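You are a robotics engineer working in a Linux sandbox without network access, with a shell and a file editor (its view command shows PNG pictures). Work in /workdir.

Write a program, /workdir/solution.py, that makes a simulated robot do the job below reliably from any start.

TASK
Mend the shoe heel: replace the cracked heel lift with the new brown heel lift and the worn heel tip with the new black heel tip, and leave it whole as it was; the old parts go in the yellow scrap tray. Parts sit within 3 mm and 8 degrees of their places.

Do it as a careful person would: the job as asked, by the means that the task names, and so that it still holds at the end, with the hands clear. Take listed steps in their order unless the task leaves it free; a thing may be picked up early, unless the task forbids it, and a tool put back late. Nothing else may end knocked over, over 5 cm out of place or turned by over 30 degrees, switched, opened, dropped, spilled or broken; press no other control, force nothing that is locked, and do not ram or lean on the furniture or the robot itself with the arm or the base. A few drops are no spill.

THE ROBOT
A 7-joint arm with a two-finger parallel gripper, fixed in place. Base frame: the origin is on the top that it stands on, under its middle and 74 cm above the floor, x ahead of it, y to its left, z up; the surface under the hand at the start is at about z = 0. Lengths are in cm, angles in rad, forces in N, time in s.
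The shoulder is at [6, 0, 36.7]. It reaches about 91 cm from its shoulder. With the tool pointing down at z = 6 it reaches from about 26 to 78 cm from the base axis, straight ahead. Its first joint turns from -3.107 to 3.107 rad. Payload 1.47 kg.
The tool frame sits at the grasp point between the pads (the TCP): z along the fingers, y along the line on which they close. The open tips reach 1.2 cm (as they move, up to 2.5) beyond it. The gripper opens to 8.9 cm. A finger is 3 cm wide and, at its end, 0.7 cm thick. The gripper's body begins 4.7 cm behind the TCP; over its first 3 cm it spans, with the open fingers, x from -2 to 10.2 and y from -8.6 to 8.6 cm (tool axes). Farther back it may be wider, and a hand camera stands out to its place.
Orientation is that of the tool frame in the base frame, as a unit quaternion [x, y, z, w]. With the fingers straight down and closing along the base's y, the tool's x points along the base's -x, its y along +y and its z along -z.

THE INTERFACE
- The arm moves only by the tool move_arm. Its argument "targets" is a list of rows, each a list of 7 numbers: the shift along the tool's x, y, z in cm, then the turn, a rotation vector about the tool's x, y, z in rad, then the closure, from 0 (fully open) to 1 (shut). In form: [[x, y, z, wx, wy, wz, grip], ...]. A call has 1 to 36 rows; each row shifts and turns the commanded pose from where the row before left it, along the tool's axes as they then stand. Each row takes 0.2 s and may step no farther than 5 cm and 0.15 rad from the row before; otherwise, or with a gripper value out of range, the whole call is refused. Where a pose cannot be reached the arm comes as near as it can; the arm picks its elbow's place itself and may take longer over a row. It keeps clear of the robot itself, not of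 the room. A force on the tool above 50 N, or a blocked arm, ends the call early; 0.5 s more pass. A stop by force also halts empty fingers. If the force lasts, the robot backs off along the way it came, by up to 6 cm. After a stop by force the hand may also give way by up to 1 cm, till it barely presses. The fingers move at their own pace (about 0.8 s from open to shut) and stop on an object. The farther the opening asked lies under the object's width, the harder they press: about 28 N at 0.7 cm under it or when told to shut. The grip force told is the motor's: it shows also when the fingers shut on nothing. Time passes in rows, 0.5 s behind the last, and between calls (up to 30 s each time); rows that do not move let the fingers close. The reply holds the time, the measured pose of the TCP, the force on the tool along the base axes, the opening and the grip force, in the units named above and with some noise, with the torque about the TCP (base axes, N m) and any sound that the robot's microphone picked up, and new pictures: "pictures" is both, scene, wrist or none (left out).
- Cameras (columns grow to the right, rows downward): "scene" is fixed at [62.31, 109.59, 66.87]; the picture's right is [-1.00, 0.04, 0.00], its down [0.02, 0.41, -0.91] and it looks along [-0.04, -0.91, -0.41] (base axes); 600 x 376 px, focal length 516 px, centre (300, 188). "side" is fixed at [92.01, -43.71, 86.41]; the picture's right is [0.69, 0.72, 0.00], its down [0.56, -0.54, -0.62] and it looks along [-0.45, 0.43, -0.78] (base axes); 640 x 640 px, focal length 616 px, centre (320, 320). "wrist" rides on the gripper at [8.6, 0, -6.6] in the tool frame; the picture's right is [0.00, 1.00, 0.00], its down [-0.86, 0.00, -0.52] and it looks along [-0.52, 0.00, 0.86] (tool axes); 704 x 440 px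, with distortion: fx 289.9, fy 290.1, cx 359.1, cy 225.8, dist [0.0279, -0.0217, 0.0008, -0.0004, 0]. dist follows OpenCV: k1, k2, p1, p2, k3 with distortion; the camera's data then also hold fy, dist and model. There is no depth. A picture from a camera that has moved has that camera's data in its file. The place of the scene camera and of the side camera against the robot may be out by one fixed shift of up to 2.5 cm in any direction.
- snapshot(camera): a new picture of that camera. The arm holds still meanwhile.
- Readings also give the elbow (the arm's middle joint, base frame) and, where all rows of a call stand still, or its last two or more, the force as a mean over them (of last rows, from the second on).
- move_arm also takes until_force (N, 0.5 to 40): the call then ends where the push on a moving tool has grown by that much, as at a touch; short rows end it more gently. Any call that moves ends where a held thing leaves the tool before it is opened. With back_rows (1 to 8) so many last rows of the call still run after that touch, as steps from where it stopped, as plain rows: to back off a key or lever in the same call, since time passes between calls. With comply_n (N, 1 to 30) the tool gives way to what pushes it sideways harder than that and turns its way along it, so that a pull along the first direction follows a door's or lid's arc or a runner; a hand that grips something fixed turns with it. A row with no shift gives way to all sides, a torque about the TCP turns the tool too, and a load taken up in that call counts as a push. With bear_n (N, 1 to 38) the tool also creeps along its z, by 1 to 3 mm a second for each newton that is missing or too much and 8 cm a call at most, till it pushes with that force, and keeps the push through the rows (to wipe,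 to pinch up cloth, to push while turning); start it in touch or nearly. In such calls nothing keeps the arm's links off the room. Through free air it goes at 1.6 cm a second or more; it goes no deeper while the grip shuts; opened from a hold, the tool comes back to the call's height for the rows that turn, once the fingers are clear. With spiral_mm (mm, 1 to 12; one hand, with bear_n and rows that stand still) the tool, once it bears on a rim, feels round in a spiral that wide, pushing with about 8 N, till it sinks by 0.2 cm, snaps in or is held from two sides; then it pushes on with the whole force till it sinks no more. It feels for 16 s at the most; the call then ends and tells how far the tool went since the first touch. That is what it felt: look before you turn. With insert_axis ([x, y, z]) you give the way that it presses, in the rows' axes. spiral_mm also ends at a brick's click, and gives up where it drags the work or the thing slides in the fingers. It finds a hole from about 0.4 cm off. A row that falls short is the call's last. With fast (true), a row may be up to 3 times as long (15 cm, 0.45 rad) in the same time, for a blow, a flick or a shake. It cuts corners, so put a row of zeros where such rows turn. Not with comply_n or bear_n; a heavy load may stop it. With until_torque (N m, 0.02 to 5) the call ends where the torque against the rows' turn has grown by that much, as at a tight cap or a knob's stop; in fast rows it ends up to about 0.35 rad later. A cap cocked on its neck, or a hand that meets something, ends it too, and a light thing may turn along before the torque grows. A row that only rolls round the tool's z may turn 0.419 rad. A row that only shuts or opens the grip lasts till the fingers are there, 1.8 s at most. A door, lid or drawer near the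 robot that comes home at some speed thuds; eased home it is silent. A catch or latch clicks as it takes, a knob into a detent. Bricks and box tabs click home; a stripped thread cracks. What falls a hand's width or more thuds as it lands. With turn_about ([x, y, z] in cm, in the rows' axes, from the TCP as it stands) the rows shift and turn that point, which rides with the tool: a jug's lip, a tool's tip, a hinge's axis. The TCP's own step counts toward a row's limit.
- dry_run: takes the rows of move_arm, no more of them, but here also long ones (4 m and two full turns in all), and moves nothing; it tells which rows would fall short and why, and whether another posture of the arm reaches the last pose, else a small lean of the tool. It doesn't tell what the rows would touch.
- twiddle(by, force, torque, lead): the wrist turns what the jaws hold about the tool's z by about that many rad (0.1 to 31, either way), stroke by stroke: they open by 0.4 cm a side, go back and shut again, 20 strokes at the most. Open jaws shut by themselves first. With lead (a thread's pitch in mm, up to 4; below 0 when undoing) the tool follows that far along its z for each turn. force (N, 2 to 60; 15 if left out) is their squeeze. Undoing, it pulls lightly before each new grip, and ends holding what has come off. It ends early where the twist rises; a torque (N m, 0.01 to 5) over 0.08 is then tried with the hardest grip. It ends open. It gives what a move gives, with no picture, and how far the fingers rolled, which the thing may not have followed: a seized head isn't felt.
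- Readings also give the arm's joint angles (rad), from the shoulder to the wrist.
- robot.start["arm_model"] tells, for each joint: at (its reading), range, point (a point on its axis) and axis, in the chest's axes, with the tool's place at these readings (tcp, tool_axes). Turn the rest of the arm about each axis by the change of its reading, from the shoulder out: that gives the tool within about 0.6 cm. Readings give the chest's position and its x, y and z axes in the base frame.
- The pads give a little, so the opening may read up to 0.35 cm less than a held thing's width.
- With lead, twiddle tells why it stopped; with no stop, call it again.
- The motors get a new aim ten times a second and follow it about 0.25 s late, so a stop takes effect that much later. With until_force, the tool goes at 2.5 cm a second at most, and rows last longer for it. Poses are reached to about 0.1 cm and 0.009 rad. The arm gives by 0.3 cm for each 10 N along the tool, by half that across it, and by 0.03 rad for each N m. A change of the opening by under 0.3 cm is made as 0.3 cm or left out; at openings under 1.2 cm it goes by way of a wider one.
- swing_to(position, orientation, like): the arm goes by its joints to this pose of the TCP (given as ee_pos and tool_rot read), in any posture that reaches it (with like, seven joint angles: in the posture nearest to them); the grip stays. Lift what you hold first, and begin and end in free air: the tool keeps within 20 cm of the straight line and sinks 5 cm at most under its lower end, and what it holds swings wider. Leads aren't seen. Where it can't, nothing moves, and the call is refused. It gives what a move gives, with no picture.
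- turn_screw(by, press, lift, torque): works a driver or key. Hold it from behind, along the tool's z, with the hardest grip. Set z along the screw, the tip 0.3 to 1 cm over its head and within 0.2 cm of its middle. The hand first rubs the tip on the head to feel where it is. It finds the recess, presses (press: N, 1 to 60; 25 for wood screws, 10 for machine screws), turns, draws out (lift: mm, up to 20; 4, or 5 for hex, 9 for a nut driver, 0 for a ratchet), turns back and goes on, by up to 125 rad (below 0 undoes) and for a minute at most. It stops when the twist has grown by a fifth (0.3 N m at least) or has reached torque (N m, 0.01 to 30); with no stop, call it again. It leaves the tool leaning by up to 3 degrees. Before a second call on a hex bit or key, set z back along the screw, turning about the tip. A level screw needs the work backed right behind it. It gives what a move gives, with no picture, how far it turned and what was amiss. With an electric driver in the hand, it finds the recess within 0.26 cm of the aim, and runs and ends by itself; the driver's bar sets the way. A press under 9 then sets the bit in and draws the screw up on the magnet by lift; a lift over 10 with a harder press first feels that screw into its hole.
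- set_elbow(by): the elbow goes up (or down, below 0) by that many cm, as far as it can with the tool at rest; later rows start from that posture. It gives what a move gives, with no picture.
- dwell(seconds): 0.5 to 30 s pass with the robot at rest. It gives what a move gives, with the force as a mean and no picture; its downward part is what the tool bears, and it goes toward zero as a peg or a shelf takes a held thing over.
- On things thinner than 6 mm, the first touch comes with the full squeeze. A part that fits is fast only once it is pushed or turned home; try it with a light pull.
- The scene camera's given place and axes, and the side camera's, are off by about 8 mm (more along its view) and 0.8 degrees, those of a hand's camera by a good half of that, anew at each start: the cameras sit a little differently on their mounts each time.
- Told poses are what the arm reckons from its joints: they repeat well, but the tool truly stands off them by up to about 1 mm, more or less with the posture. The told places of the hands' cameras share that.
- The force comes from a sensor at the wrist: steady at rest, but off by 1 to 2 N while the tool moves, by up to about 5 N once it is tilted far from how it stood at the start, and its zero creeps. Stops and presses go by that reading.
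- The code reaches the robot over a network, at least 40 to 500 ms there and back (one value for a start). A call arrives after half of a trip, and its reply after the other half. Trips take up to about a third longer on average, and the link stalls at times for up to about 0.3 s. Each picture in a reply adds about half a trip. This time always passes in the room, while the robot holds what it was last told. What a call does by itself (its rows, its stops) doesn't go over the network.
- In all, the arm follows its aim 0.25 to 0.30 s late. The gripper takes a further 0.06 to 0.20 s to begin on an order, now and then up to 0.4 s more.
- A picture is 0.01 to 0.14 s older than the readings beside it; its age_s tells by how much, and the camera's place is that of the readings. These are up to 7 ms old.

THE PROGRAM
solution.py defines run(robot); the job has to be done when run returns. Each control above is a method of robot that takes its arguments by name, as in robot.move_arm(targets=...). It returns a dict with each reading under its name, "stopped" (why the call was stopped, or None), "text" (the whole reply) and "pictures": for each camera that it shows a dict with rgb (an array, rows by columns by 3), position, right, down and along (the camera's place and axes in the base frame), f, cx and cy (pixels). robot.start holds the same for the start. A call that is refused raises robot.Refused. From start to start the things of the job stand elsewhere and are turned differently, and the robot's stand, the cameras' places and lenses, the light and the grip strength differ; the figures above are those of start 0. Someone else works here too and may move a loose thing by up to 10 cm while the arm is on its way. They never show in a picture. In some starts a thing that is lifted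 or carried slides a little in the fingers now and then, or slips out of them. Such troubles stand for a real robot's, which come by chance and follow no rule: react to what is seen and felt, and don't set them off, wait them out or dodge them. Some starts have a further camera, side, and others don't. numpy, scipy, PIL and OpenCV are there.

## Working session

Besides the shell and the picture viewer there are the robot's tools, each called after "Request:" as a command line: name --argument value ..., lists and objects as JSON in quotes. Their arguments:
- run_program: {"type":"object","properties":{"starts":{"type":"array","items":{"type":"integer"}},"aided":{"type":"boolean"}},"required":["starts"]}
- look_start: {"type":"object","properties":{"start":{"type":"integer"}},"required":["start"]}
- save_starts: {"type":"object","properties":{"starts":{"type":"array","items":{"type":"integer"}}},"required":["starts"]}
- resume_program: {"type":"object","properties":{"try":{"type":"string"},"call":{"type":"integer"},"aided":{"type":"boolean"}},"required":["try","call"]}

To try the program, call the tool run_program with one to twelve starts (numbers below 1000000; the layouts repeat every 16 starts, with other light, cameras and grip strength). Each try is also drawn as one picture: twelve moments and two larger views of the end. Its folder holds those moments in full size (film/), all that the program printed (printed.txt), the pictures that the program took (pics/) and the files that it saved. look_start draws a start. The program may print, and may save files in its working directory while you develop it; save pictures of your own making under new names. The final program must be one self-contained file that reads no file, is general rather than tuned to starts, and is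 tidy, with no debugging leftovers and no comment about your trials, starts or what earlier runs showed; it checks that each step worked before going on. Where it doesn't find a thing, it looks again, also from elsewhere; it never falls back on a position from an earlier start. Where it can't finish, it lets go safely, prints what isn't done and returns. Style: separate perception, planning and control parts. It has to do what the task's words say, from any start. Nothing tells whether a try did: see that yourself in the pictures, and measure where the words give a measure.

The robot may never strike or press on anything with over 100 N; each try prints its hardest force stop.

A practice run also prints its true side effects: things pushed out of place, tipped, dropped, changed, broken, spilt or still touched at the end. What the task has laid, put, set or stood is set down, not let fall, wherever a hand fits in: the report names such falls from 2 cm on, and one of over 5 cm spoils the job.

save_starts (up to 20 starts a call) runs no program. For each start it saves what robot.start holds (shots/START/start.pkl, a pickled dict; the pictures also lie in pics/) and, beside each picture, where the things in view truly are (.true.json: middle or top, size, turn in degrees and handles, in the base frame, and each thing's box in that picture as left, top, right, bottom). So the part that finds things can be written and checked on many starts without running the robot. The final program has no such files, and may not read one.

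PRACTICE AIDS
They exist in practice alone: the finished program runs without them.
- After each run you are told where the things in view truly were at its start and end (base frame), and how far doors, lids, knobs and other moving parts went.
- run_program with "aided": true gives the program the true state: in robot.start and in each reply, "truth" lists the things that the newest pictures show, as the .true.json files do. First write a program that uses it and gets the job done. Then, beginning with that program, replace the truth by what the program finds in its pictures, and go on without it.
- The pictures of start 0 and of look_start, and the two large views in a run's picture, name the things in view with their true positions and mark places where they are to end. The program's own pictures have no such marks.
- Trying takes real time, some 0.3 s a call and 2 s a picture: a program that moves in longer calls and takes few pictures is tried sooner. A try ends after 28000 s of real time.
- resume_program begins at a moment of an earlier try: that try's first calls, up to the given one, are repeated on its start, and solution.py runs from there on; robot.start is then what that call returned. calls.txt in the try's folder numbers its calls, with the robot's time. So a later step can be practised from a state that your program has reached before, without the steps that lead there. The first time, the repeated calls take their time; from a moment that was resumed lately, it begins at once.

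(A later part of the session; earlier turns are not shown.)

```bash
cd /workdir; cat src/p7_job.py; cat dev/build.sh dev/dbg.py
```

```text
# ==================================================================================================
# The job
# ==================================================================================================

def with_margin(points, margin):
    return np.c_[points, np.full(len(points), margin)]


class Repair:
    """What is known of the table, and the steps of the repair."""

    def __init__(self, robot):
        self.robot = robot
        self.arm = Arm(robot)
        self.table = None               # colour of the table top
        self.bare = None                # map of where the table top is free
        self.board = np.zeros((0, 3))   # points on the leaflet
        self.tray = self.heel = None    # level poses
        self.top = HEEL_TOP
        self.on_heel = [CRACKED, CREAM, WORN]
        self.loose = {}                 # part: where it was last seen

    def steps(self):
        return [("find the shoe and the tray", self.get_bearings),
                ("put the worn heel tip in the tray", lambda: self.transfer(WORN, self.scrap)),
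                ("lay the cream heel lift aside", lambda: self.transfer(CREAM, self.park)),
                ("put the cracked heel lift in the tray", lambda: self.transfer(CRACKED, self.scrap)),
                ("fit the brown heel lift", lambda: self.transfer(BROWN, self.seat)),
                ("put the cream heel lift back", lambda: self.transfer(CREAM, self.seat)),
                ("fit the black heel tip", lambda: self.transfer(BLACK, self.seat)),
                ("press the tip home", self.press_home),
                ("check the heel and the tray", self.inspect)]

    # ---- Getting to know the table ---------------------------------------------------------------

    def get_bearings(self):
        views = self.survey()
        self.measure_heel()
        self.board = find_board(views, self.heel)
        for view in views:
            self.mask(view)
        self.tray = find_tray(views, self.table, self.tray, 3.0)[0]
        self.bare = bare_table(views, self.table, self.tray)
        self.loose = find_parts(views, self.table, self.heel, (self.tray[:2] + self.heel[:2]) / 2, 32.0)

    def views_of(self, centre):
        views = []
        for hand in survey_poses(centre):
            self.arm.move(hand)
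            views.append(self.arm.look())
        return views

    def survey(self):
        """Finds the tray and the shoe, wherever the first pictures point and then all round."""
        pictures = self.robot.start["pictures"]
        hints = [tray_hints(View(pictures[name])) for name in ("side", "wrist", "scene") if name in pictures]
        places = [hint[0] for hint in hints if hint] + [50 * heading(a) for a in (0.0, -0.7, -1.4, 0.7, 1.4)]
        self.arm.open(FULL_OPENING)
        self.arm.rise(SURVEY_HEIGHT)
        for centre in places:
            views = self.views_of(centre)
            self.table = table_colour(views, centre)
            self.tray = find_tray(views, self.table, centre, 25.0)[0]
            if self.tray is None:
                continue
            if np.hypot(*(self.tray[:2] - centre[:2])) > 10:
                views += self.views_of(self.tray)
            self.heel = find_shoe(views, self.table, self.tray, 30.0)[0]
            if self.heel is not None:
                return views
        raise Stuck("the shoe and the tray are not to be seen")

    def measure_heel(self):
        """Fixes the heel's pose, and the hand camera's true place with it, from views all round."""
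        views, sightings = [], []
        self.arm.move(within_reach(Hand(at_height(self.heel, SURVEY_HEIGHT - 5), self.heel[2] + np.pi)))
        for turn, back, height in ((0.0, 0.0, 23.0), (1.3, 1.0, 18.5), (-1.3, 1.0, 18.5), (0.0, -3.0, 20.0),
                                   (0.0, 0.7, 18.0), (0.7, 0.0, 21.0), (-0.7, 0.0, 21.0), (0.0, -1.0, 26.0)):
            yaw = self.heel[2] + np.pi + turn
            self.arm.move(within_reach(Hand(at_height(self.heel, height) + back * heading(yaw), yaw)))
            view = self.arm.look()
            sighting = find_heel_tip(view, self.heel)
            if sighting is not None:
                views.append(view)
                sightings.append(sighting)
                self.heel = np.mean([self.heel, self.heel + wrap(sighting.pose - self.heel)], axis=0)
            if len(views) == 5:
                break
        if len(views) < 3:
            raise Stuck("the heel tip is not to be made out")
        self.heel = calibrate(views, sightings, self.top).pose
        self.top = self.feel_heel()
        fit = calibrate(views, sightings, self.top)
        if fit.support < 0.6:
            raise Stuck("the views of the heel do not agree")
        self.heel = fit.pose

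    def feel_heel(self):
        height = self.arm.touch(at_height(self.heel, self.top), self.heel[2] + np.pi)
        if height is None:
            raise Stuck("the top of the heel is not where it is seen")
        return height

    def seat_of(self, part):
        return level_fit(self.heel, self.top - THICKNESS * (part.level + 1))

    def mask(self, view):
        """Marks what the shoe, the leaflet and a held part hide in a view."""
        hide_shoe(view, self.heel)
        ahead = self.board[(self.board - view.origin) @ view.camera()[1][:, 2] > 3.0]
        if len(ahead):
            view.hide(ahead)
        if self.arm.grip:
            outline = 1.1 * self.arm.grip.part.outline
            view.hide(self.arm.grip.fit(self.arm.tcp, self.arm.axes).carry(np.r_[outline, outline + THICKNESS * UP]))
        return view

    def obstacles(self, besides):
        return np.concatenate([with_margin(shoe_points(self.heel), 0.2), with_margin(tray_points(self.tray), 0.4),
                               with_margin(self.board, 1.5)]
                              + [with_margin(part_points(part, fit), 0.2)
                                 for part, fit in self.loose.items() if part is not besides])

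    def in_tray(self, fit):
        return bool(np.all(np.abs(unplace(fit.foot, self.tray)[:2]) < TRAY_HALF - 1.5))

    # ---- Looking again ---------------------------------------------------------------------------

    def scan(self, point, height, turn=0.0):
        """Looks down on a point and notes the loose parts seen there."""
        self.arm.travel(viewing_pose(point, self.heel, height, turn))
        view = self.mask(self.arm.look())
        seen = find_parts([view], self.table, self.heel, point, 0.6 * height)
        self.loose.update(seen)
        return view, seen

    def locate(self, part):
        """Finds a loose part: where it was last seen, then from higher up, then all over the table."""
        self.arm.rise()
        self.arm.open(FULL_OPENING)
        last = self.loose.pop(part, None)
        looks = [] if last is None else [(last.foot, TRAVEL_HEIGHT, 0.0), (last.foot, 28.0, 1.5), (last.foot, 28.0, -1.5)]
        looks += [(place([x, y, 0.0], self.heel), 30.0, 0.0)
                  for x, y in ((-8, -8), (8, -4), (24, -4), (24, 14), (8, 12), (-8, 10), (-24, 8), (-24, -6))]
        for point, height, turn in looks:
            if part in self.scan(point, height, turn)[1]:
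                if height == TRAVEL_HEIGHT or part in self.scan(self.loose[part].foot, TRAVEL_HEIGHT)[1]:
                    return self.loose[part]
        raise Stuck(f"the {part.name} is not to be found")

    def locate_tray(self):
        """Looks at the tray from above, from other sides too if it is not plain to see."""
        for height, turn in ((TRAVEL_HEIGHT + 3, 0.0), (30.0, 1.2), (SURVEY_HEIGHT, -1.2), (SURVEY_HEIGHT, 2.4)):
            hand = viewing_pose(self.tray, self.heel, height, turn)
            self.arm.travel(Hand(hand.tcp, hand.yaw, self.arm.hand.lean))
            view = self.mask(self.arm.look())
            pose = find_tray([view], self.table, self.tray, 14.0)[0]
            if pose is not None:
                pose[2] = self.tray[2] + wrap(2 * (pose[2] - self.tray[2])) / 2
                for part, fit in self.loose.items():
                    if self.in_tray(fit):
                        self.loose[part] = Fit(place(unplace(fit.foot, self.tray), pose),
                                               about_z(pose[2] - self.tray[2]) @ fit.axes)
                self.tray = pose
                return view
        raise Stuck("the tray is not to be found")

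    def view_heel(self):
        """The part that shows on top of the heel, where the stack should end."""
        expected = self.seat_of(self.on_heel[-1])
        self.arm.travel(Hand(at_height(self.heel, TRAVEL_HEIGHT), self.heel[2] + np.pi))
        view = self.arm.look()
        return view, find_near(view, self.on_heel[-1], expected, 0.8, False)

    # ---- Taking hold -----------------------------------------------------------------------------

    def transfer(self, part, deliver):
        """Takes a part from wherever it is and delivers it; starts over if it is lost on the way."""
        for _ in range(6):
            try:
                if part in self.on_heel:
                    self.take_off(part)
                else:
                    self.pick_up(part, deliver == self.seat)
                if deliver(part):
                    return
            except Dropped:
                print(f"the {part.name} slipped out of the fingers")
                self.loose[part] = level_fit(self.arm.grip.fit(self.arm.tcp, self.arm.axes).pose, 0.0)
                self.arm.open(part.width + 1.5)
        raise Stuck(f"the {part.name} could not be brought to its place")

    def take_off(self, part):
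        """Draws the top part of the heel off its pins."""
        arm, seat = self.arm, self.seat_of(part)
        hand = square_grasp(part, seat)
        arm.rise(self.top + 3.5)
        arm.open(hand.opening)
        view, fit = self.view_heel()
        if not arm.travel(hand):
            raise Stuck(f"the fingers do not get round the {part.name}")
        arm.shut()
        if abs(arm.opening - part.width + 0.1) > 0.45:
            raise Stuck(f"the fingers do not close on the {part.name}")
        arm.hold(Grip.of(part, seat, arm.tcp, arm.axes, True))
        if not arm.strain(1, 44.0, "pop"):
            raise Stuck(f"the {part.name} does not come off")
        self.on_heel.remove(part)
        arm.move(hand.raised_to(self.top + 3.2), step=0.4)
        arm.rise()

    def pick_up(self, part, want_square):
        """Picks up a loose part; if it cannot be gripped as needed, lays it on free table first."""
        arm = self.arm
        for _ in range(8):
            fit = self.locate(part)
            hand, square = plan_grasp(part, fit, self.obstacles(part), want_square)
            if hand is None:
                raise Stuck(f"the hand does not fit in where the {part.name} lies")
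            if not self.pinch(part, fit, hand, square):
                continue
            if square or not want_square:
                return
            self.park(part)
        raise Stuck(f"the {part.name} could not be gripped")

    def pinch(self, part, fit, hand, square):
        """Closes the fingers on a loose part and lifts it. False if it is not there any more."""
        arm = self.arm
        arm.open(hand.opening)
        if not arm.travel(hand.backed(3.0)):
            return False
        again = find_near(arm.look(), part, fit, 1.0, part.has_holes)
        if again.support < 0.55 or np.abs(wrap(again.pose - fit.pose)).max() > 0.7:
            return False
        floor = TRAY_FLOOR if self.in_tray(fit) else 0.0
        hand = Hand(hand.tcp + (again.foot - fit.foot) * (1, 1, 0) + (floor - fit.foot[2]) * UP,
                    hand.yaw + wrap(again.pose[2] - fit.pose[2]), hand.lean, hand.opening)
        if not arm.move(hand.backed(0.3), step=0.4, guard=5.0) or not arm.lower(1.2, guard=3.0):
            return False
        touched = arm.hand.tip_height(arm.opening)
        if abs(touched - floor) > 0.4:
            return False
        arm.shift((touched + TIP_GAP - arm.hand.tip_height(hand.opening - 1.1)) * UP)
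        arm.shut()
        if not part.width - 0.8 < arm.opening < hand.opening - 0.3:
            arm.open(hand.opening)
            return False
        arm.hold(Grip.of(part, level_fit(again.pose, touched), arm.tcp, arm.axes, square))
        del self.loose[part]
        arm.move(arm.hand.backed(2.0), step=0.5)
        arm.rise()
        return True

    # ---- Putting down ----------------------------------------------------------------------------

    def set_down(self, hand, floor):
        """Lowers the held part until it rests, and lets go. False if something is in the way."""
        arm, part = self.arm, self.arm.grip.part
        if not (arm.travel(hand.backed(1.5)) and arm.lower(2.3, guard=3.0)):
            arm.rise()
            return False
        fit = arm.grip.fit(arm.tcp, arm.axes)
        self.loose[part] = level_fit(fit.pose, floor)
        arm.open(arm.opening + 1.1)
        arm.move(arm.hand.backed(2.0), step=0.5)
        arm.rise()
        return True

    def park(self, part):
        arm = self.arm
        for _ in range(3):
            hand = plan_parking(arm.grip, arm.hand, self.bare, self.obstacles(part), self.heel)
            if hand is not None and self.set_down(hand, 0.0):
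                return True
        raise Stuck(f"there is no free place for the {part.name}")

    def scrap(self, part):
        arm = self.arm
        for _ in range(3):
            self.locate_tray()
            contents = [fit for fit in self.loose.values() if self.in_tray(fit)]
            hand = plan_scrapping(arm.grip, arm.hand, self.tray, self.obstacles(part), contents)
            if hand is not None and self.set_down(hand, TRAY_FLOOR):
                fit = self.locate(part)
                return self.in_tray(fit)
        raise Stuck(f"the {part.name} cannot be laid in the tray")

    def seat(self, part):
        """Lowers the held part over the pins until it lies on the heel."""
        arm, seat = self.arm, self.seat_of(part)
        arm.travel(arm.grip.hand_for(self.heel, self.top + 2.5, 0.0, arm.opening))
        seen = find_near(arm.look(), part, arm.grip.fit(arm.tcp, arm.axes), 1.0, part.has_holes)
        arm.grip = Grip.of(part, seen, arm.tcp, arm.axes, True)
        for offset in ((0, 0), (0.25, 0), (-0.25, 0), (0, 0.25), (0, -0.25), (0.5, 0), (-0.5, 0)):
            pose = [*place([*offset, 0.0], self.heel)[:2], self.heel[2]]
            arm.move(arm.grip.hand_for(pose, self.top + 0.2, 0.0, arm.opening), step=0.5, guard=8.0)
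            arm.lower(self.top - seat.foot[2] + 0.9, guard=8.0)
            if arm.grip.fit(arm.tcp, arm.axes).foot[2] - seat.foot[2] < (0.6 if part.has_holes else 0.3):
                self.on_heel.append(part)
                arm.open(part.width + 1.3)
                arm.rise()
                view, fit = self.view_heel()
                return True
            arm.move(arm.hand.raised_to(arm.grip.hand_for(pose, self.top + 0.2, 0.0, 0.0).tcp[2]), step=0.5)
        raise Stuck(f"the {part.name} does not go onto the pins")

    def press_home(self):
        arm = self.arm
        self.feel_heel()
        snapped = arm.strain(-1, 43.0, "snap")
        arm.rise(self.top + 4.0)
        height = self.feel_heel()
        arm.rise()
        if not snapped and height > self.top + 0.1:
            raise Stuck("the tip does not snap home")

    def inspect(self):
        self.arm.open(FULL_OPENING)
        self.view_heel()
        self.locate_tray()

    def withdraw(self):
        """Lays down whatever is held, and takes the hand clear."""
        arm = self.arm
        try:
            if arm.grip:
                arm.rise()
                self.park(arm.grip.part)
        except (Stuck, Dropped):
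            pass
        arm.open(min(arm.opening + 1.2, FULL_OPENING))
        arm.rise(SURVEY_HEIGHT - 6)


def run(robot):
    repair = Repair(robot)
    steps = repair.steps()
    try:
        while steps:
            steps[0][1]()
            steps.pop(0)
        print("The heel is mended.")
    except (Stuck, robot.Refused) as trouble:
        print(f"Stopped: {trouble}. Not done: {'; '.join(name for name, _ in steps)}.")
    repair.withdraw()
#!/bin/bash
cd /workdir; cat src/p*.py > solution.py; [ "$1" = final ] || cat dev/dbg.py >> solution.py; python -c "import ast;ast.parse(open('solution.py').read())"

# ---- development wrapper ----
import pickle as _pk, traceback as _tb, time as _tm
_run=run; np.set_printoptions(suppress=True,linewidth=200)
class _Rec:
    def __init__(s,robot):
        s._r=robot; s.start=robot.start; s.Refused=robot.Refused; s.calls=[]; s.T={}; s.notes=[]; s.last=robot.start
    def __getattr__(s,n):
        f=getattr(s._r,n)
        def g(**k):
            r=f(**k); s.calls.append((n,k,r))
            if 'ee_pos' in r: s.last=r
            for t in r.get('truth',[]) if n=='snapshot' else []: s.T[t['name']]=t
            return r
        return g
def _f(x):
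    if isinstance(x,Part): return x.name.split()[0]
    if isinstance(x,Fit): return f"Fit({np.round(x.foot,2)} {np.degrees(x.pose[2]):.1f} s{x.support:.2f} v{x.in_sight:.2f})"
    if isinstance(x,Hand): return f"Hand({np.round(x.tcp,2)} {np.degrees(x.yaw):.0f} {np.degrees(x.lean):.0f})"
    if isinstance(x,View): return 'view'
    if isinstance(x,dict): return '{'+', '.join(_f(k)+':'+_f(v) for k,v in x.items())+'}'
    if isinstance(x,(tuple,list)): return '('+', '.join(map(_f,x))+')' if len(x)<5 else '[..]'
    if isinstance(x,np.ndarray): return str(np.round(x,2)) if x.size<8 else 'arr'
    if isinstance(x,(float,np.floating)): return f'{x:.2f}'
    if callable(x): return x.__name__
    return str(x) if isinstance(x,(str,int,bool,np.bool_,type(None))) else ''
def run(robot):
    rec=_Rec(robot); depth=[0]; undo=[]
    def note(t): rec.notes.append(f"[{len(rec.calls)} t{rec.last['time']:.0f}] "+' '*depth[0]+t)
    def trace(owner,name,show=True):
        f=owner[name] if isinstance(owner,dict) else getattr(owner,name)
        def g(*a,**k):
            if show: note(name+' '+' '.join(map(_f,a))[:150])
            depth[0]+=1
            try: r=f(*a,**k)
            except Exception as e: depth[0]-=1; note(f'{name} raised {e!r}'); raise
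            depth[0]-=1
            if r is not None or not show:
                t=''
                if name in('find_near',):
                    T=rec.T.get(a[1].name); t=f" {_f(a[1])} exp {_f(a[2])}"+(f" truth {T['centre']} {T['yaw']} {T['tilt']}" if T else '')
                if name in('lower','strain'): t=f" tcp {rec.last['ee_pos']} F {rec.last['wrist_force']}"
                note(f'{name} -> {_f(r)}{t}')
            return r
        g.__name__=name; undo.append((owner,name,f))
        if isinstance(owner,dict): owner[name]=g
        else: setattr(owner,name,g)
    for n,f in list(vars(Repair).items()):
        if callable(f) and n not in('__init__','steps','mask','obstacles','in_tray','seat_of','views_of','scan'): trace(Repair,n)
    for n in ('lower','strain','touch'): trace(Arm,n,False)
    for n in ('find_near','find_parts','find_tray','find_shoe','calibrate','plan_grasp'): trace(globals(),n,False)
    try: _run(rec)
    except Exception: note(_tb.format_exc()); print(_tb.format_exc()[-600:])
    for o,n,f in undo:
        if isinstance(o,dict): o[n]=f
        else: setattr(o,n,f)
    if not globals().get('REPLAY'):
        _pk.dump((robot.start,rec.calls),open('calls.pkl','wb')); open('notes.txt','w').write('\n'.join(rec.notes)+'\n')
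    else: robot.notes=rec.notes
    print('calls',len(rec.calls),'time',rec.last['time'])
```

```bash
cd /workdir; cat runs/016_start47/notes.txt | cut -c1-220 | head -150; ls runs | tail -30; ls dev
```

```text
[0 t0] get_bearings 
[0 t0]  survey 
[9 t21]   find_tray -> ([43.    7.68  2.8 ], 0.90)
[9 t21]   find_shoe -> ([59.8  16.38  3.16], 0.77)
[9 t21]  survey -> (view, view, view, view)
[9 t21]  measure_heel 
[20 t44]   calibrate -> Fit([58.99 16.85 12.3 ] 179.6 s0.94 v1.00)
[20 t44]   feel_heel 
[25 t56]     lower -> True tcp [58.99, 16.85, 15.72] F [0.1, -0.3, 0.8]
[25 t56]    touch -> 13.26
[25 t56]   feel_heel -> 13.26
[25 t56]   calibrate -> Fit([58.99 16.85 12.36] 179.6 s0.94 v1.00)
[25 t56]  find_tray -> ([42.75  7.68  2.8 ], 0.91)
[25 t56]  find_parts -> {black:Fit([52.75 24.84  0.01] -6.4 s1.00 v0.82), brown:Fit([71.91 24.3   0.09] 91.5 s0.93 v0.50)}
[25 t56] transfer  worn scrap
[25 t56]  take_off  worn
[27 t60]   view_heel 
[30 t63]    find_near -> Fit([58.99 16.86 12.34] 179.4 s0.96 v1.00) worn exp Fit([58.99 16.85 12.36] 179.6 s0.00 v0.00) truth [58.9, 17.0, 12.8] 180.0 0
[30 t63]   view_heel -> (view, Fit([58.99 16.86 12.34] 179.4 s0.96 v1.00))
[38 t77]   strain -> True tcp [59.88, 16.91, 15.87] F [0.1, -0.1, -0.3]
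[40 t80]  scrap  worn
[40 t80]   locate_tray 
[42 t86]    find_tray -> ([43.25  7.93  2.8 ], 0.86)
[42 t86]   locate_tray -> view
[42 t86]   set_down  Hand([43.98 10.78  2.93] 221 0) 0.40
[45 t100]    lower -> True tcp [44.03, 10.79, 2.95] F [0.3, 0.3, 0.4]
[48 t106]   set_down -> True
[48 t106]   locate  worn
[51 t109]    find_parts -> {worn:Fit([44.62 11.17  0.32] 40.6 s1.00 v1.00)}
[51 t109]   locate -> Fit([44.62 11.17  0.32] 40.6 s1.00 v1.00)
[51 t109]  scrap -> True
[51 t109] transfer  cream park
[51 t109]  take_off  cream
[52 t112]   view_heel 
[54 t117]    find_near -> Fit([58.97 16.85 11.42] 179.4 s0.96 v1.00) cream exp Fit([58.99 16.85 11.46] 179.6 s0.00 v0.00) truth [58.9, 17.0, 11.9] 180.0 0
[54 t117]   view_heel -> (view, Fit([58.97 16.85 11.42] 179.4 s0.96 v1.00))
[61 t129]   strain -> True tcp [59.6, 16.9, 14.8] F [0.0, 0.0, 0.0]
[63 t133]  park  cream
[63 t133]   set_down  Hand([59.37  1.75  2.49] 2 0) 0.00
[66 t147]    lower -> True tcp [59.44, 1.79, 2.55] F [0.5, 0.0, 0.7]
[69 t154]   set_down -> True
[69 t154]  park -> True
[69 t154] transfer  cracked scrap
[69 t154]  take_off  cracked
[70 t155]   view_heel 
[72 t157]    find_near -> Fit([58.97 16.79 10.53] 179.8 s0.93 v1.00) cracked exp Fit([58.99 16.85 10.56] 179.6 s0.00 v0.00) truth [58.9, 16.9, 11.0] -180.0 0
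[72 t157]   view_heel -> (view, Fit([58.97 16.79 10.53] 179.8 s0.93 v1.00))
[79 t171]   strain -> True tcp [59.64, 16.88, 13.8] F [0.2, 0.0, 0.0]
[81 t175]  scrap  cracked
[81 t175]   locate_tray 
[83 t180]    find_tray -> ([43.25  7.93  2.8 ], 0.83)
[83 t180]   locate_tray -> view
[83 t180]   set_down  Hand([41.73  4.    2.91] 236 0) 0.40
[86 t194]    lower -> True tcp [41.8, 3.93, 2.95] F [0.2, 0.1, 0.7]
[89 t200]   set_down -> True
[89 t200]   locate  cracked
[92 t204]    find_parts -> {worn:Fit([44.72 11.2   0.25] 40.4 s1.00 v1.00), cracked:Fit([42.27  4.43  0.24] 55.7 s1.00 v1.00)}
[92 t204]   locate -> Fit([42.27  4.43  0.24] 55.7 s1.00 v1.00)
[92 t204]  scrap -> True
[92 t204] transfer  brown seat
[92 t204]  pick_up  brown True
[92 t204]   locate  brown
[95 t213]    find_parts -> {brown:Fit([71.9  24.55  0.12] 90.7 s0.96 v1.00)}
[95 t213]   locate -> Fit([71.9  24.55  0.12] 90.7 s0.96 v1.00)
[95 t213]   plan_grasp -> (Hand([71.57 24.67  2.87] 111 -20), False)
[95 t213]   pinch  brown Fit([71.9  24.55  0.12] 90.7 s0.96 v1.00) Hand([71.57 24.67  2.87] 111 -20) False
[99 t225]    find_near -> Fit([71.88 24.55  0.05] 90.8 s0.88 v1.00) brown exp Fit([71.9  24.55  0.12] 90.7 s0.96 v1.00) truth [71.8, 24.7, 0.5] 91.0 0
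[101 t231]    lower -> True tcp [71.57, 24.74, 2.49] F [0.2, -0.3, 0.9]
[104 t236]   pinch -> False
[104 t236]   locate  brown
[108 t243]    find_parts -> {brown:Fit([70.84 24.5   0.11] 89.4 s0.92 v1.00)}
[108 t243]   locate -> Fit([70.84 24.5   0.11] 89.4 s0.92 v1.00)
[108 t243]   plan_grasp -> (Hand([70.47 24.75  2.93] 109 -30), False)
[108 t243]   pinch  brown Fit([70.84 24.5   0.11] 89.4 s0.92 v1.00) Hand([70.47 24.75  2.93] 109 -30) False
[112 t255]    find_near -> Fit([70.85 24.48  0.03] 89.2 s0.94 v1.00) brown exp Fit([70.84 24.5   0.11] 89.4 s0.92 v1.00) truth [70.7, 24.6, 0.5] 90.0 0
[114 t261]    lower -> True tcp [70.46, 24.84, 2.5] F [-0.8, -0.8, 1.3]
[117 t267]   pinch raised Dropped()
[117 t267]  pick_up raised Dropped()
[118 t269]  pick_up  brown True
[118 t269]   locate  brown
[123 t276]    find_parts -> {brown:Fit([70.07 24.73  0.14] 92.5 s0.96 v1.00)}
[123 t276]   locate -> Fit([70.07 24.73  0.14] 92.5 s0.96 v1.00)
[123 t276]   plan_grasp -> (Hand([69.82 25.44  2.96] 103 -20), False)
[123 t276]   pinch  brown Fit([70.07 24.73  0.14] 92.5 s0.96 v1.00) Hand([69.82 25.44  2.96] 103 -20) False
[127 t288]    find_near -> Fit([70.07 24.77  0.06] 92.1 s0.96 v1.00) brown exp Fit([70.07 24.73  0.14] 92.5 s0.96 v1.00) truth [70.0, 24.8, 0.5] 93.0 0
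[129 t294]    lower -> True tcp [69.93, 25.76, 2.49] F [-0.8, -0.7, 1.5]
[133 t302]   pinch -> True
[133 t302]   park  brown
[133 t302]    set_down  Hand([28.66 22.64  2.83] 99 -20) 0.00
[139 t311]    set_down -> False
[139 t311]    set_down  Hand([28.66 22.64  2.83] 99 -20) 0.00
[143 t316]    set_down -> False
[143 t316]    set_down  Hand([28.66 22.64  2.83] 99 -20) 0.00
[148 t322]    set_down -> False
[148 t322]   park raised Stuck('there is no free place for the brown heel lift')
[148 t322]  pick_up raised Stuck('there is no free place for the brown heel lift')
[148 t322] transfer raised Stuck('there is no free place for the brown heel lift')
[148 t322] withdraw 
[148 t322]  park  brown
[148 t322]   set_down  Hand([28.66 22.66  2.82] 99 -20) 0.00
[152 t327]   set_down -> False
[152 t327]   set_down  Hand([28.66 22.66  2.82] 99 -20) 0.00
[157 t333]   set_down -> False
[157 t333]   set_down  Hand([28.65 22.7   2.81] 99 -21) 0.00
[161 t338]   set_down -> False
[161 t338]  park raised Stuck('there is no free place for the brown heel lift')
015_start37
015_start38
015_start39
015_start40
015_start41
015_start42
015_start43
016_start44
016_start45
016_start46
016_start47
016_start48
016_start49
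016_start50
016_start51
016_start52
016_start53
016_start55
016_start56
017_start0
017_start10
017_start12
017_start13
017_start16
017_start28
017_start29
017_start4
018_start16
018_start28
019_start0
app.pkl
build.sh
calls.py
cam.py
crop.py
data.py
dbg.py
det.pkl
elbow.py
ex1.py
ex10.py
ex11.py
ex2.py
ex3.py
ex4.py
ex5.py
ex6.py
ex7.py
ex8.py
ex9.py
held.pkl
keep016.py
lib0.py
mont.py
mounts.pkl
moved.py
rec.py
rep.py
slides.py
t1.py
t10.py
t11.py
t12.py
t13.py
t14.py
t15.py
t16.py
t17.py
t18.py
t19.py
t2.py
t20.py
t21.py
t3.py
t4.py
t5.py
t6.py
t7.py
t8.py
t9.py
trouble.py
use.py
```

```bash
cd /workdir; cat dev/rep.py dev/t9.py dev/t18.py dev/t19.py dev/t21.py dev/use.py; sed -n 1,200p runs/016_start48/notes.txt | cut -c1-200
```

```text
from use import *
import os
class Refused(Exception): pass
class End(Exception): pass
class Replay:
    Refused=Refused
    def __init__(s,path): s.start,s.calls=pickle.load(open(path+'/calls.pkl','rb')); s.k=0
    def __getattr__(s,n):
        def g(**k):
            if s.k>=len(s.calls) or s.calls[s.k][0]!=n: raise End(f'diverged at {s.k}')
            s.k+=1; return s.calls[s.k-1][2]
        return g
def snaps(path):
    """(call index, last move reply, snapshot reply)"""
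    st,calls=pickle.load(open(path+'/calls.pkl','rb')); last=st; out=[]
    for k,(n,kw,r) in enumerate(calls):
        if n=='snapshot': out.append((k+1,last,r))
        else: last=r
    return out
def context(path):
    """mount, table, heel, board, tray from the first pictures of a log"""
    f=path+'/ctx.pkl'
    if os.path.exists(f): return pickle.load(open(f,'rb'))
    S=snaps(path); mount=np.zeros(6); V=[mkview(m,s,mount) for k,m,s in S[:4]]
    c=np.mean([v.tcp for v in V],0); tab=table_colour(V,c); tray=find_tray(V,tab,c,25)[0]; heel=find_shoe(V,tab,tray,30)[0]
    H=[(v,find_heel_tip(v,heel)) for v in (mkview(m,s,mount) for k,m,s in S[4:9])]; H=[h for h in H if h[1]]
    heel=calibrate([h[0] for h in H],[h[1] for h in H],13.2).pose
    ctx=dict(mount=mount,table=tab,heel=heel,board=find_board(V,heel),tray=tray); pickle.dump(ctx,open(f,'wb')); return ctx
def masked(m,s,c):
    v=mkview(m,s,c['mount'],0.15); hide_shoe(v,c['heel']); a=c['board'][(c['board']-v.origin)@v.camera()[1][:,2]>3]
    if len(a): v.hide(a)
    return v
PARTS={p.name:p for p in (WORN,BLACK,CREAM,CRACKED,BROWN)}
from t7 import *
def margin(P,m): return np.c_[P,np.full(len(P),m)]
for i in range(16):
    L=load(i); T=truth(i); mount=M[i]; tr=np.array(T['yellow scrap tray']['centre']); heel=tpose(T['worn heel tip']); tray=tpose(T['yellow scrap tray'])
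    V=[mkview(m,s,mount,0.15) for t,m,s in L if t=='survey']; tab=table_colour(V,tr); B=find_board(V,heel)
    for v in V: hide_shoe(v,heel)
    bare=bare_table(V,tab,tr); F=find_parts(V,tab,(tr[:2]+heel[:2])/2,32)
    base=np.r_[margin(shoe_points(heel),0.2),margin(tray_points(tray),0.4),margin(B,1.5)]
    out=[]; t0=time.time()
    for p in (BROWN,BLACK):
        O=np.r_[base,*[margin(part_points(q,F[q]),0.2) for q in F if q is not p]]
        h,sq=plan_grasp(p,F[p],O,True)
        out.append(f"{p.name[:5]} sq{clearance(square_grasp(p,F[p]),O):.1f} "+('SQUARE' if sq else 'none' if h is None else f"turn {np.degrees(wrap(h.yaw-F[p].pose[2])):.0f} lean {np.degrees(h.lean):.0f} gap {clearance(h,O):.1f}"))
    O=np.r_[base,*[margin(part_points(q,F[q]),0.2) for q in F]]
    f=level_fit(heel,11.4); h=square_grasp(CREAM,f); g=Grip.of(CREAM,f,h.tcp,h.axes,True)
    p=plan_parking(g,h,bare,O,heel); s=plan_scrapping(g,h,tray,O,[]); fs=g.fit(s.tcp,s.axes)
    O2=np.r_[O,margin(part_points(CREAM,fs),0.2)]; s2=plan_scrapping(g,h,tray,O2,[fs])
    print(i,[q.name[:5] for q in F],*out,'| park',unplace(p.tcp,heel)[:2].round(0),round(clearance(p,O),1),'| scrap',*[(unplace(g.fit(x.tcp,x.axes).foot,tray)[1].round(1).item(),round(np.degrees(wrap(x.yaw-tray[2]))),round(clearance(x,o),1)) for x,o in ((s,O),(s2,O2))],round(time.time()-t0,1))
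from rep import *; from t5 import draw
import re
rows=[]
for path in sorted(glob.glob('/workdir/runs/'+sys.argv[1])):
    c=context(path); S={k:(m,s) for k,m,s in snaps(path)}
    L=open(path+'/notes.txt').read().split('\n')
    for i,l in enumerate(L):
        if re.search(r'\] +seat  ',l):
            n=[x for x in L[i:] if 'find_near' in x][0]; k=int(n[1:].split()[0]); m,s=S[k]
            name=re.search(r'\) (\w+) exp',n).group(1); p=[q for q in PARTS.values() if q.name.startswith(name)][0]
            e=re.search(r'exp Fit\(\[([^]]*)\] (\S+)',n); foot=np.array(e.group(1).split(),float); exp=Fit(foot,about_z(np.radians(float(e.group(2)))))
            t=[t for t in s['truth'] if t['name']==p.name][0]
            rows.append((path[-2:],p.name,exp.foot,exp.axes,t,m,s,c))
pickle.dump(rows,open('held.pkl','wb'))
ims=[]
for st,name,foot,axes,t,m,s,c in rows:
    if name==CREAM.name and st in('35','39','40','41','32','42'):
        v=mkview(m,s,c['mount'],0.15); exp=Fit(foot,axes); ims.append(draw(v,CREAM,exp,True,100,2))
show(ims,3,1,'a')
from rep import *
rng=np.random.default_rng(0)
for st,name,foot,axes,t,m,s,c in pickle.load(open('held.pkl','rb')):
    p=PARTS[name]; v=mkview(m,s,c['mount'],0.15); exp=Fit(foot,axes); t0=time.time(); f=find_near(v,p,exp,1.0,p.has_holes); dt=time.time()-t0
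    E=[]
    for i in range(4):
        g=Fit(foot+axes@[rng.uniform(-.9,.9),rng.uniform(-.1,.1),0],about_z(rng.uniform(-.08,.08))@axes); h=find_near(v,p,g,1.0,p.has_holes); E.append(np.hypot(*(h.foot-f.foot)[:2]))
    print(st,name[:5],'exp',perr(exp.pose,t),'fit',perr(f.pose,t),f'dz {f.foot[2]+.45-t["centre"][2]:.2f} tilt {t["tilt"]} s {f.support:.2f} {dt:.2f}s',np.round(E,2))
from rep import *
import re,collections
D=collections.defaultdict(list)
for path in sorted(glob.glob('/workdir/runs/01[56]*')):
    c=context(path); S={k:(m,s) for k,m,s in snaps(path)}
    for l in open(path+'/notes.txt'):
        if 'view_heel ->' in l:
            m,s=S[int(l[1:].split()[0])]; v=mkview(m,s,c['mount'],0.15)
            T=[t for t in s['truth'] if 'centre' in t and np.hypot(*(t['centre'][:2]-c['heel'][:2]))<1 and t['name'] in PARTS]; t=max(T,key=lambda t:t['centre'][2]); p=PARTS[t['name']]
            row={}
            for q in PARTS.values():
                f=find_near(v,q,level_fit(c['heel'],13.2-0.9*(q.level+1)),0.8,False); i=identify([v],f,c['table']); row[q]=(f.support,i)
                if q is p: a=appearance(v,f,c['table']); e=np.hypot(*(f.pose-c['heel'])[:2])
            D[p.name].append((row[p][0],e,*a,row[p][1] is p,max([s_ for q,(s_,i) in row.items() if q is not p and i is q],default=0)))
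for n,R in D.items(): print(n,len(R),'sup,err,light,red,yel,wear,holes,idok,false\n',np.percentile(np.array(R,float),[0,50,100],axis=0),np.mean(np.array(R,float)[:,7]))
import sys,glob,pickle,time
sys.path.insert(0,'/workdir/dev')
from data import *
for f in sorted(glob.glob('/workdir/src/p*.py')): exec(compile(open(f).read(),f,'exec'))
np.set_printoptions(precision=2,suppress=True,linewidth=200)
def mkview(m,s,mount,margin=0.5):
    v=View(s['pictures']['wrist'],mount); v.tcp=np.array(m['ee_pos']); v.axes=Rotation.from_quat(m['tool_rot']).as_matrix(); v.opening=m['opening']
    v.hide_fingers(v.tcp,v.axes,v.opening,margin); return v
def tpose(t): return np.array([*t['centre'][:2],np.radians(t['yaw'])])
def perr(p,t,per=2*np.pi):
    if p is None: return None
    q=tpose(t); d=unplace([p[0],p[1],0],q); return np.array([d[0],d[1],np.degrees((p[2]-q[2]+per/2)%per-per/2)])
[0 t0] get_bearings 
[0 t0]  survey 
[10 t15]   find_tray -> ([41.54 -3.24  2.36], 0.86)
[10 t15]   find_shoe -> ([57.14 -5.64  2.4 ], 0.77)
[10 t15]  survey -> (view, view, view, view)
[10 t15]  measure_heel 
[21 t34]   calibrate -> Fit([57.21 -4.98 12.3 ] 135.0 s0.96 v1.00)
[21 t34]   feel_heel 
[26 t43]     lower -> True tcp [57.24, -4.97, 15.66] F [-0.2, 0.3, 0.6]
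[26 t43]    touch -> 13.20
[26 t43]   feel_heel -> 13.20
[26 t43]   calibrate -> Fit([57.21 -4.98 12.3 ] 135.0 s0.96 v1.00)
[26 t43]  find_tray -> ([41.54 -3.24  2.36], 0.91)
[26 t43]  find_parts -> {brown:Fit([57.01  5.04  0.04] -22.1 s0.98 v1.00), black:Fit([40.94 19.9   0.04] -127.1 s1.00 v0.69)}
[26 t43] transfer  worn scrap
[26 t43]  take_off  worn
[28 t47]   view_heel 
[31 t49]    find_near -> Fit([57.22 -4.99 12.3 ] 135.6 s0.96 v1.00) worn exp Fit([57.21 -4.98 12.3 ] 135.0 s0.00 v0.00) truth [57.2, -4.9, 12.8] 135.0 0
[31 t49]   view_heel -> (view, Fit([57.22 -4.99 12.3 ] 135.6 s0.96 v1.00))
[37 t58]   strain -> True tcp [57.79, -5.44, 15.42] F [0.0, -0.1, -0.1]
[39 t61]  scrap  worn
[39 t61]   locate_tray 
[41 t67]    find_tray -> ([41.79 -3.24  2.36], 0.94)
[41 t67]   locate_tray -> view
[41 t67]   set_down  Hand([43.72 -0.91  2.98] 555 0) 0.40
[45 t88]    lower -> True tcp [43.66, -0.93, 2.96] F [-0.3, 0.1, 0.6]
[48 t93]   set_down -> True
[48 t93]   locate  worn
[52 t105]    find_parts -> {worn:Fit([44.4  -0.85  0.33] 15.0 s1.00 v1.00)}
[52 t105]   locate -> Fit([44.4  -0.85  0.33] 15.0 s1.00 v1.00)
[52 t105]  scrap -> True
[52 t105] transfer  cream park
[52 t105]  take_off  cream
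[53 t106]   view_heel 
[55 t112]    find_near -> Fit([57.24 -5.   11.37] 134.9 s0.98 v1.00) cream exp Fit([57.21 -4.98 11.4 ] 135.0 s0.00 v0.00) truth [57.2, -4.9, 11.9] 135.0 0
[55 t112]   view_heel -> (view, Fit([57.24 -5.   11.37] 134.9 s0.98 v1.00))
[62 t122]   strain -> True tcp [57.7, -5.51, 14.79] F [0.1, 0.2, 0.0]
[64 t125]  park  cream
[64 t125]   set_down  Hand([ 50.15 -19.53   2.62] 336 0) 0.00
[67 t138]    lower -> True tcp [50.01, -19.55, 2.6] F [-0.2, 0.0, 0.6]
[70 t143]   set_down -> True
[70 t143]  park -> True
[70 t143] transfer  cracked scrap
[70 t143]  take_off  cracked
[71 t144]   view_heel 
[73 t146]    find_near -> Fit([57.19 -5.05 10.49] 134.8 s0.95 v1.00) cracked exp Fit([57.21 -4.98 10.5 ] 135.0 s0.00 v0.00) truth [57.2, -4.9, 11.0] 135.0 0
[73 t146]   view_heel -> (view, Fit([57.19 -5.05 10.49] 134.8 s0.95 v1.00))
[80 t157]   strain -> True tcp [57.73, -5.53, 13.79] F [-0.4, -0.1, 0.1]
[82 t160]  scrap  cracked
[82 t160]   locate_tray 
[84 t166]    find_tray -> ([41.79 -3.24  2.33], 0.93)
[84 t166]   locate_tray -> view
[84 t166]   set_down  Hand([38.54 -6.06  2.94] 568 0) 0.40
[88 t187]    lower -> True tcp [38.58, -6.03, 2.97] F [-0.4, -0.4, 0.6]
[91 t192]   set_down -> True
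[91 t192]   locate  cracked
[94 t195]    find_parts -> {worn:Fit([44.45 -0.82  0.29] 14.6 s1.00 v1.00), cracked:Fit([39.34 -5.75  0.27] 28.1 s1.00 v1.00)}
[94 t195]   locate -> Fit([39.34 -5.75  0.27] 28.1 s1.00 v1.00)
[94 t195]  scrap -> True
[94 t195] transfer  brown seat
[94 t195]  pick_up  brown True
[94 t195]   locate  brown
[97 t204]    find_parts -> {brown:Fit([56.95  5.12  0.12] -22.0 s0.99 v1.00)}
[97 t204]   locate -> Fit([56.95  5.12  0.12] -22.0 s0.99 v1.00)
[97 t204]   plan_grasp -> (Hand([56.3   5.38  2.6 ] 158 0), True)
[97 t204]   pinch  brown Fit([56.95  5.12  0.12] -22.0 s0.99 v1.00) Hand([56.3   5.38  2.6 ] 158 0) True
[101 t214]    find_near -> Fit([56.91  5.11  0.04] -22.0 s1.00 v1.00) brown exp Fit([56.95  5.12  0.12] -22.0 s0.99 v1.00) truth [57.0, 5.2, 0.5] -22.0 0
[103 t219]    lower -> True tcp [56.33, 5.39, 2.08] F [-0.4, -0.3, 0.4]
[107 t226]   pinch -> True
[107 t226]  seat  brown
[110 t233]   find_near -> Fit([57.12 -5.04 15.66] 134.9 s1.00 v0.68) brown exp Fit([57.18 -4.96 15.68] 134.9 s0.00 v0.00) truth [57.1, -5.0, 16.2] 135.0 0
[112 t243]   lower -> True tcp [57.75, -5.36, 12.97] F [0.4, -0.2, 0.7]
[114 t246]   view_heel 
[116 t247]    find_near -> Fit([57.27 -4.96 10.47] 134.8 s0.98 v1.00) brown exp Fit([57.21 -4.98 10.5 ] 135.0 s0.00 v0.00) truth [57.3, -4.9, 11.0] 135.0 0
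[116 t247]   view_heel -> (view, Fit([57.27 -4.96 10.47] 134.8 s0.98 v1.00))
[116 t247]  seat -> True
[116 t247] transfer  cream seat
[116 t247]  pick_up  cream True
[116 t247]   locate  cream
[119 t252]    find_parts -> {cream:Fit([ 49.36 -19.35   0.05] 155.7 s1.00 v1.00)}
[119 t252]   locate -> Fit([ 49.36 -19.35   0.05] 155.7 s1.00 v1.00)
[119 t252]   plan_grasp -> (Hand([ 49.99 -19.63   2.55] 336 0), True)
[119 t252]   pinch  cream Fit([ 49.36 -19.35   0.05] 155.7 s1.00 v1.00) Hand([ 49.99 -19.63   2.55] 336 0) True
[123 t264]    find_near -> Fit([ 49.37 -19.33   0.  ] 155.7 s0.97 v1.00) cream exp Fit([ 49.36 -19.35   0.05] 155.7 s1.00 v1.00) truth [49.3, -19.2, 0.5] 156.0 0
[125 t268]    lower -> True tcp [49.96, -19.66, 2.11] F [-0.3, -0.3, 0.7]
[129 t275]   pinch -> True
[129 t275]  seat  cream
[132 t279]   find_near -> Fit([57.12 -5.05 15.71] 134.7 s0.98 v0.64) cream exp Fit([57.17 -4.99 15.67] 134.7 s0.00 v0.00) truth [57.1, -5.0, 16.2] 135.0 0
[134 t286]   lower -> True tcp [57.73, -5.36, 13.87] F [-0.4, -0.3, 0.9]
[136 t289]   view_heel 
[138 t290]    find_near -> Fit([57.24 -4.96 11.4 ] 135.0 s0.96 v1.00) cream exp Fit([57.21 -4.98 11.4 ] 135.0 s0.00 v0.00) truth [57.2, -4.9, 11.9] 135.0 0
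[138 t290]   view_heel -> (view, Fit([57.24 -4.96 11.4 ] 135.0 s0.96 v1.00))
[138 t290]  seat -> True
[138 t290] transfer  black seat
[138 t290]  pick_up  black True
[138 t290]   locate  black
[141 t297]    find_parts -> {black:Fit([40.9  19.95  0.1 ] -126.5 s1.00 v1.00)}
[141 t297]   locate -> Fit([40.9  19.95  0.1 ] -126.5 s1.00 v1.00)
[141 t297]   plan_grasp -> (Hand([41.32 20.51  2.62] 53 0), True)
[141 t297]   pinch  black Fit([40.9  19.95  0.1 ] -126.5 s1.00 v1.00) Hand([41.32 20.51  2.62] 53 0) True
[145 t308]    find_near -> Fit([40.89 19.93  0.03] -126.7 s1.00 v1.00) black exp Fit([40.9  19.95  0.1 ] -126.5 s1.00 v1.00) truth [40.9, 20.0, 0.5] -127.0 0
[147 t312]    lower -> True tcp [41.32, 20.54, 2.16] F [-0.4, -0.7, 0.9]
[151 t319]   pinch -> True
[151 t319]  seat  black
[154 t324]   find_near -> Fit([57.2  -5.04 15.64] 135.1 s0.86 v0.50) black exp Fit([57.18 -5.02 15.67] 134.9 s0.00 v0.00) truth [57.2, -5.0, 16.2] 135.0 0
[156 t330]   lower -> True tcp [57.7, -5.43, 14.92] F [-0.2, -0.4, 0.5]
[158 t332]   view_heel 
[160 t333]    find_near -> Fit([57.19 -5.01 12.37] 135.0 s0.96 v1.00) black exp Fit([57.21 -4.98 12.3 ] 135.0 s0.00 v0.00) truth [57.2, -4.9, 12.9] 135.0 0
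[160 t333]   view_heel -> (view, Fit([57.19 -5.01 12.37] 135.0 s0.96 v1.00))
[160 t333]  seat -> True
[160 t333] press_home 
[160 t333]  feel_heel 
[164 t341]    lower -> True tcp [57.15, -4.99, 15.78] F [-0.4, -0.2, 0.8]
[164 t341]   touch -> 13.32
[164 t341]  feel_heel -> 13.32
[171 t348]  strain -> True tcp [57.1, -4.97, 15.63] F [-6.5, 0.6, 21.0]
[172 t349]  feel_heel 
[177 t358]    lower -> True tcp [57.17, -4.93, 15.65] F [-0.4, -0.8, 0.8]
[177 t358]   touch -> 13.19
[177 t358]  feel_heel -> 13.19
[178 t359] inspect 
[179 t361]  view_heel 
[181 t362]   find_near -> Fit([57.2  -5.   12.31] 135.0 s0.96 v1.00) black exp Fit([57.21 -4.98 12.3 ] 135.0 s0.00 v0.00) truth [57.2, -4.9, 12.8] 135.0 0
[181 t362]  view_heel -> (view, Fit([57.2  -5.   12.31] 135.0 s0.96 v1.00))
[181 t362]  locate_tray 
[183 t368]   find_tray -> ([41.79 -3.24  2.33], 0.94)
[183 t368]  locate_tray -> view
[183 t368] withdraw 
```

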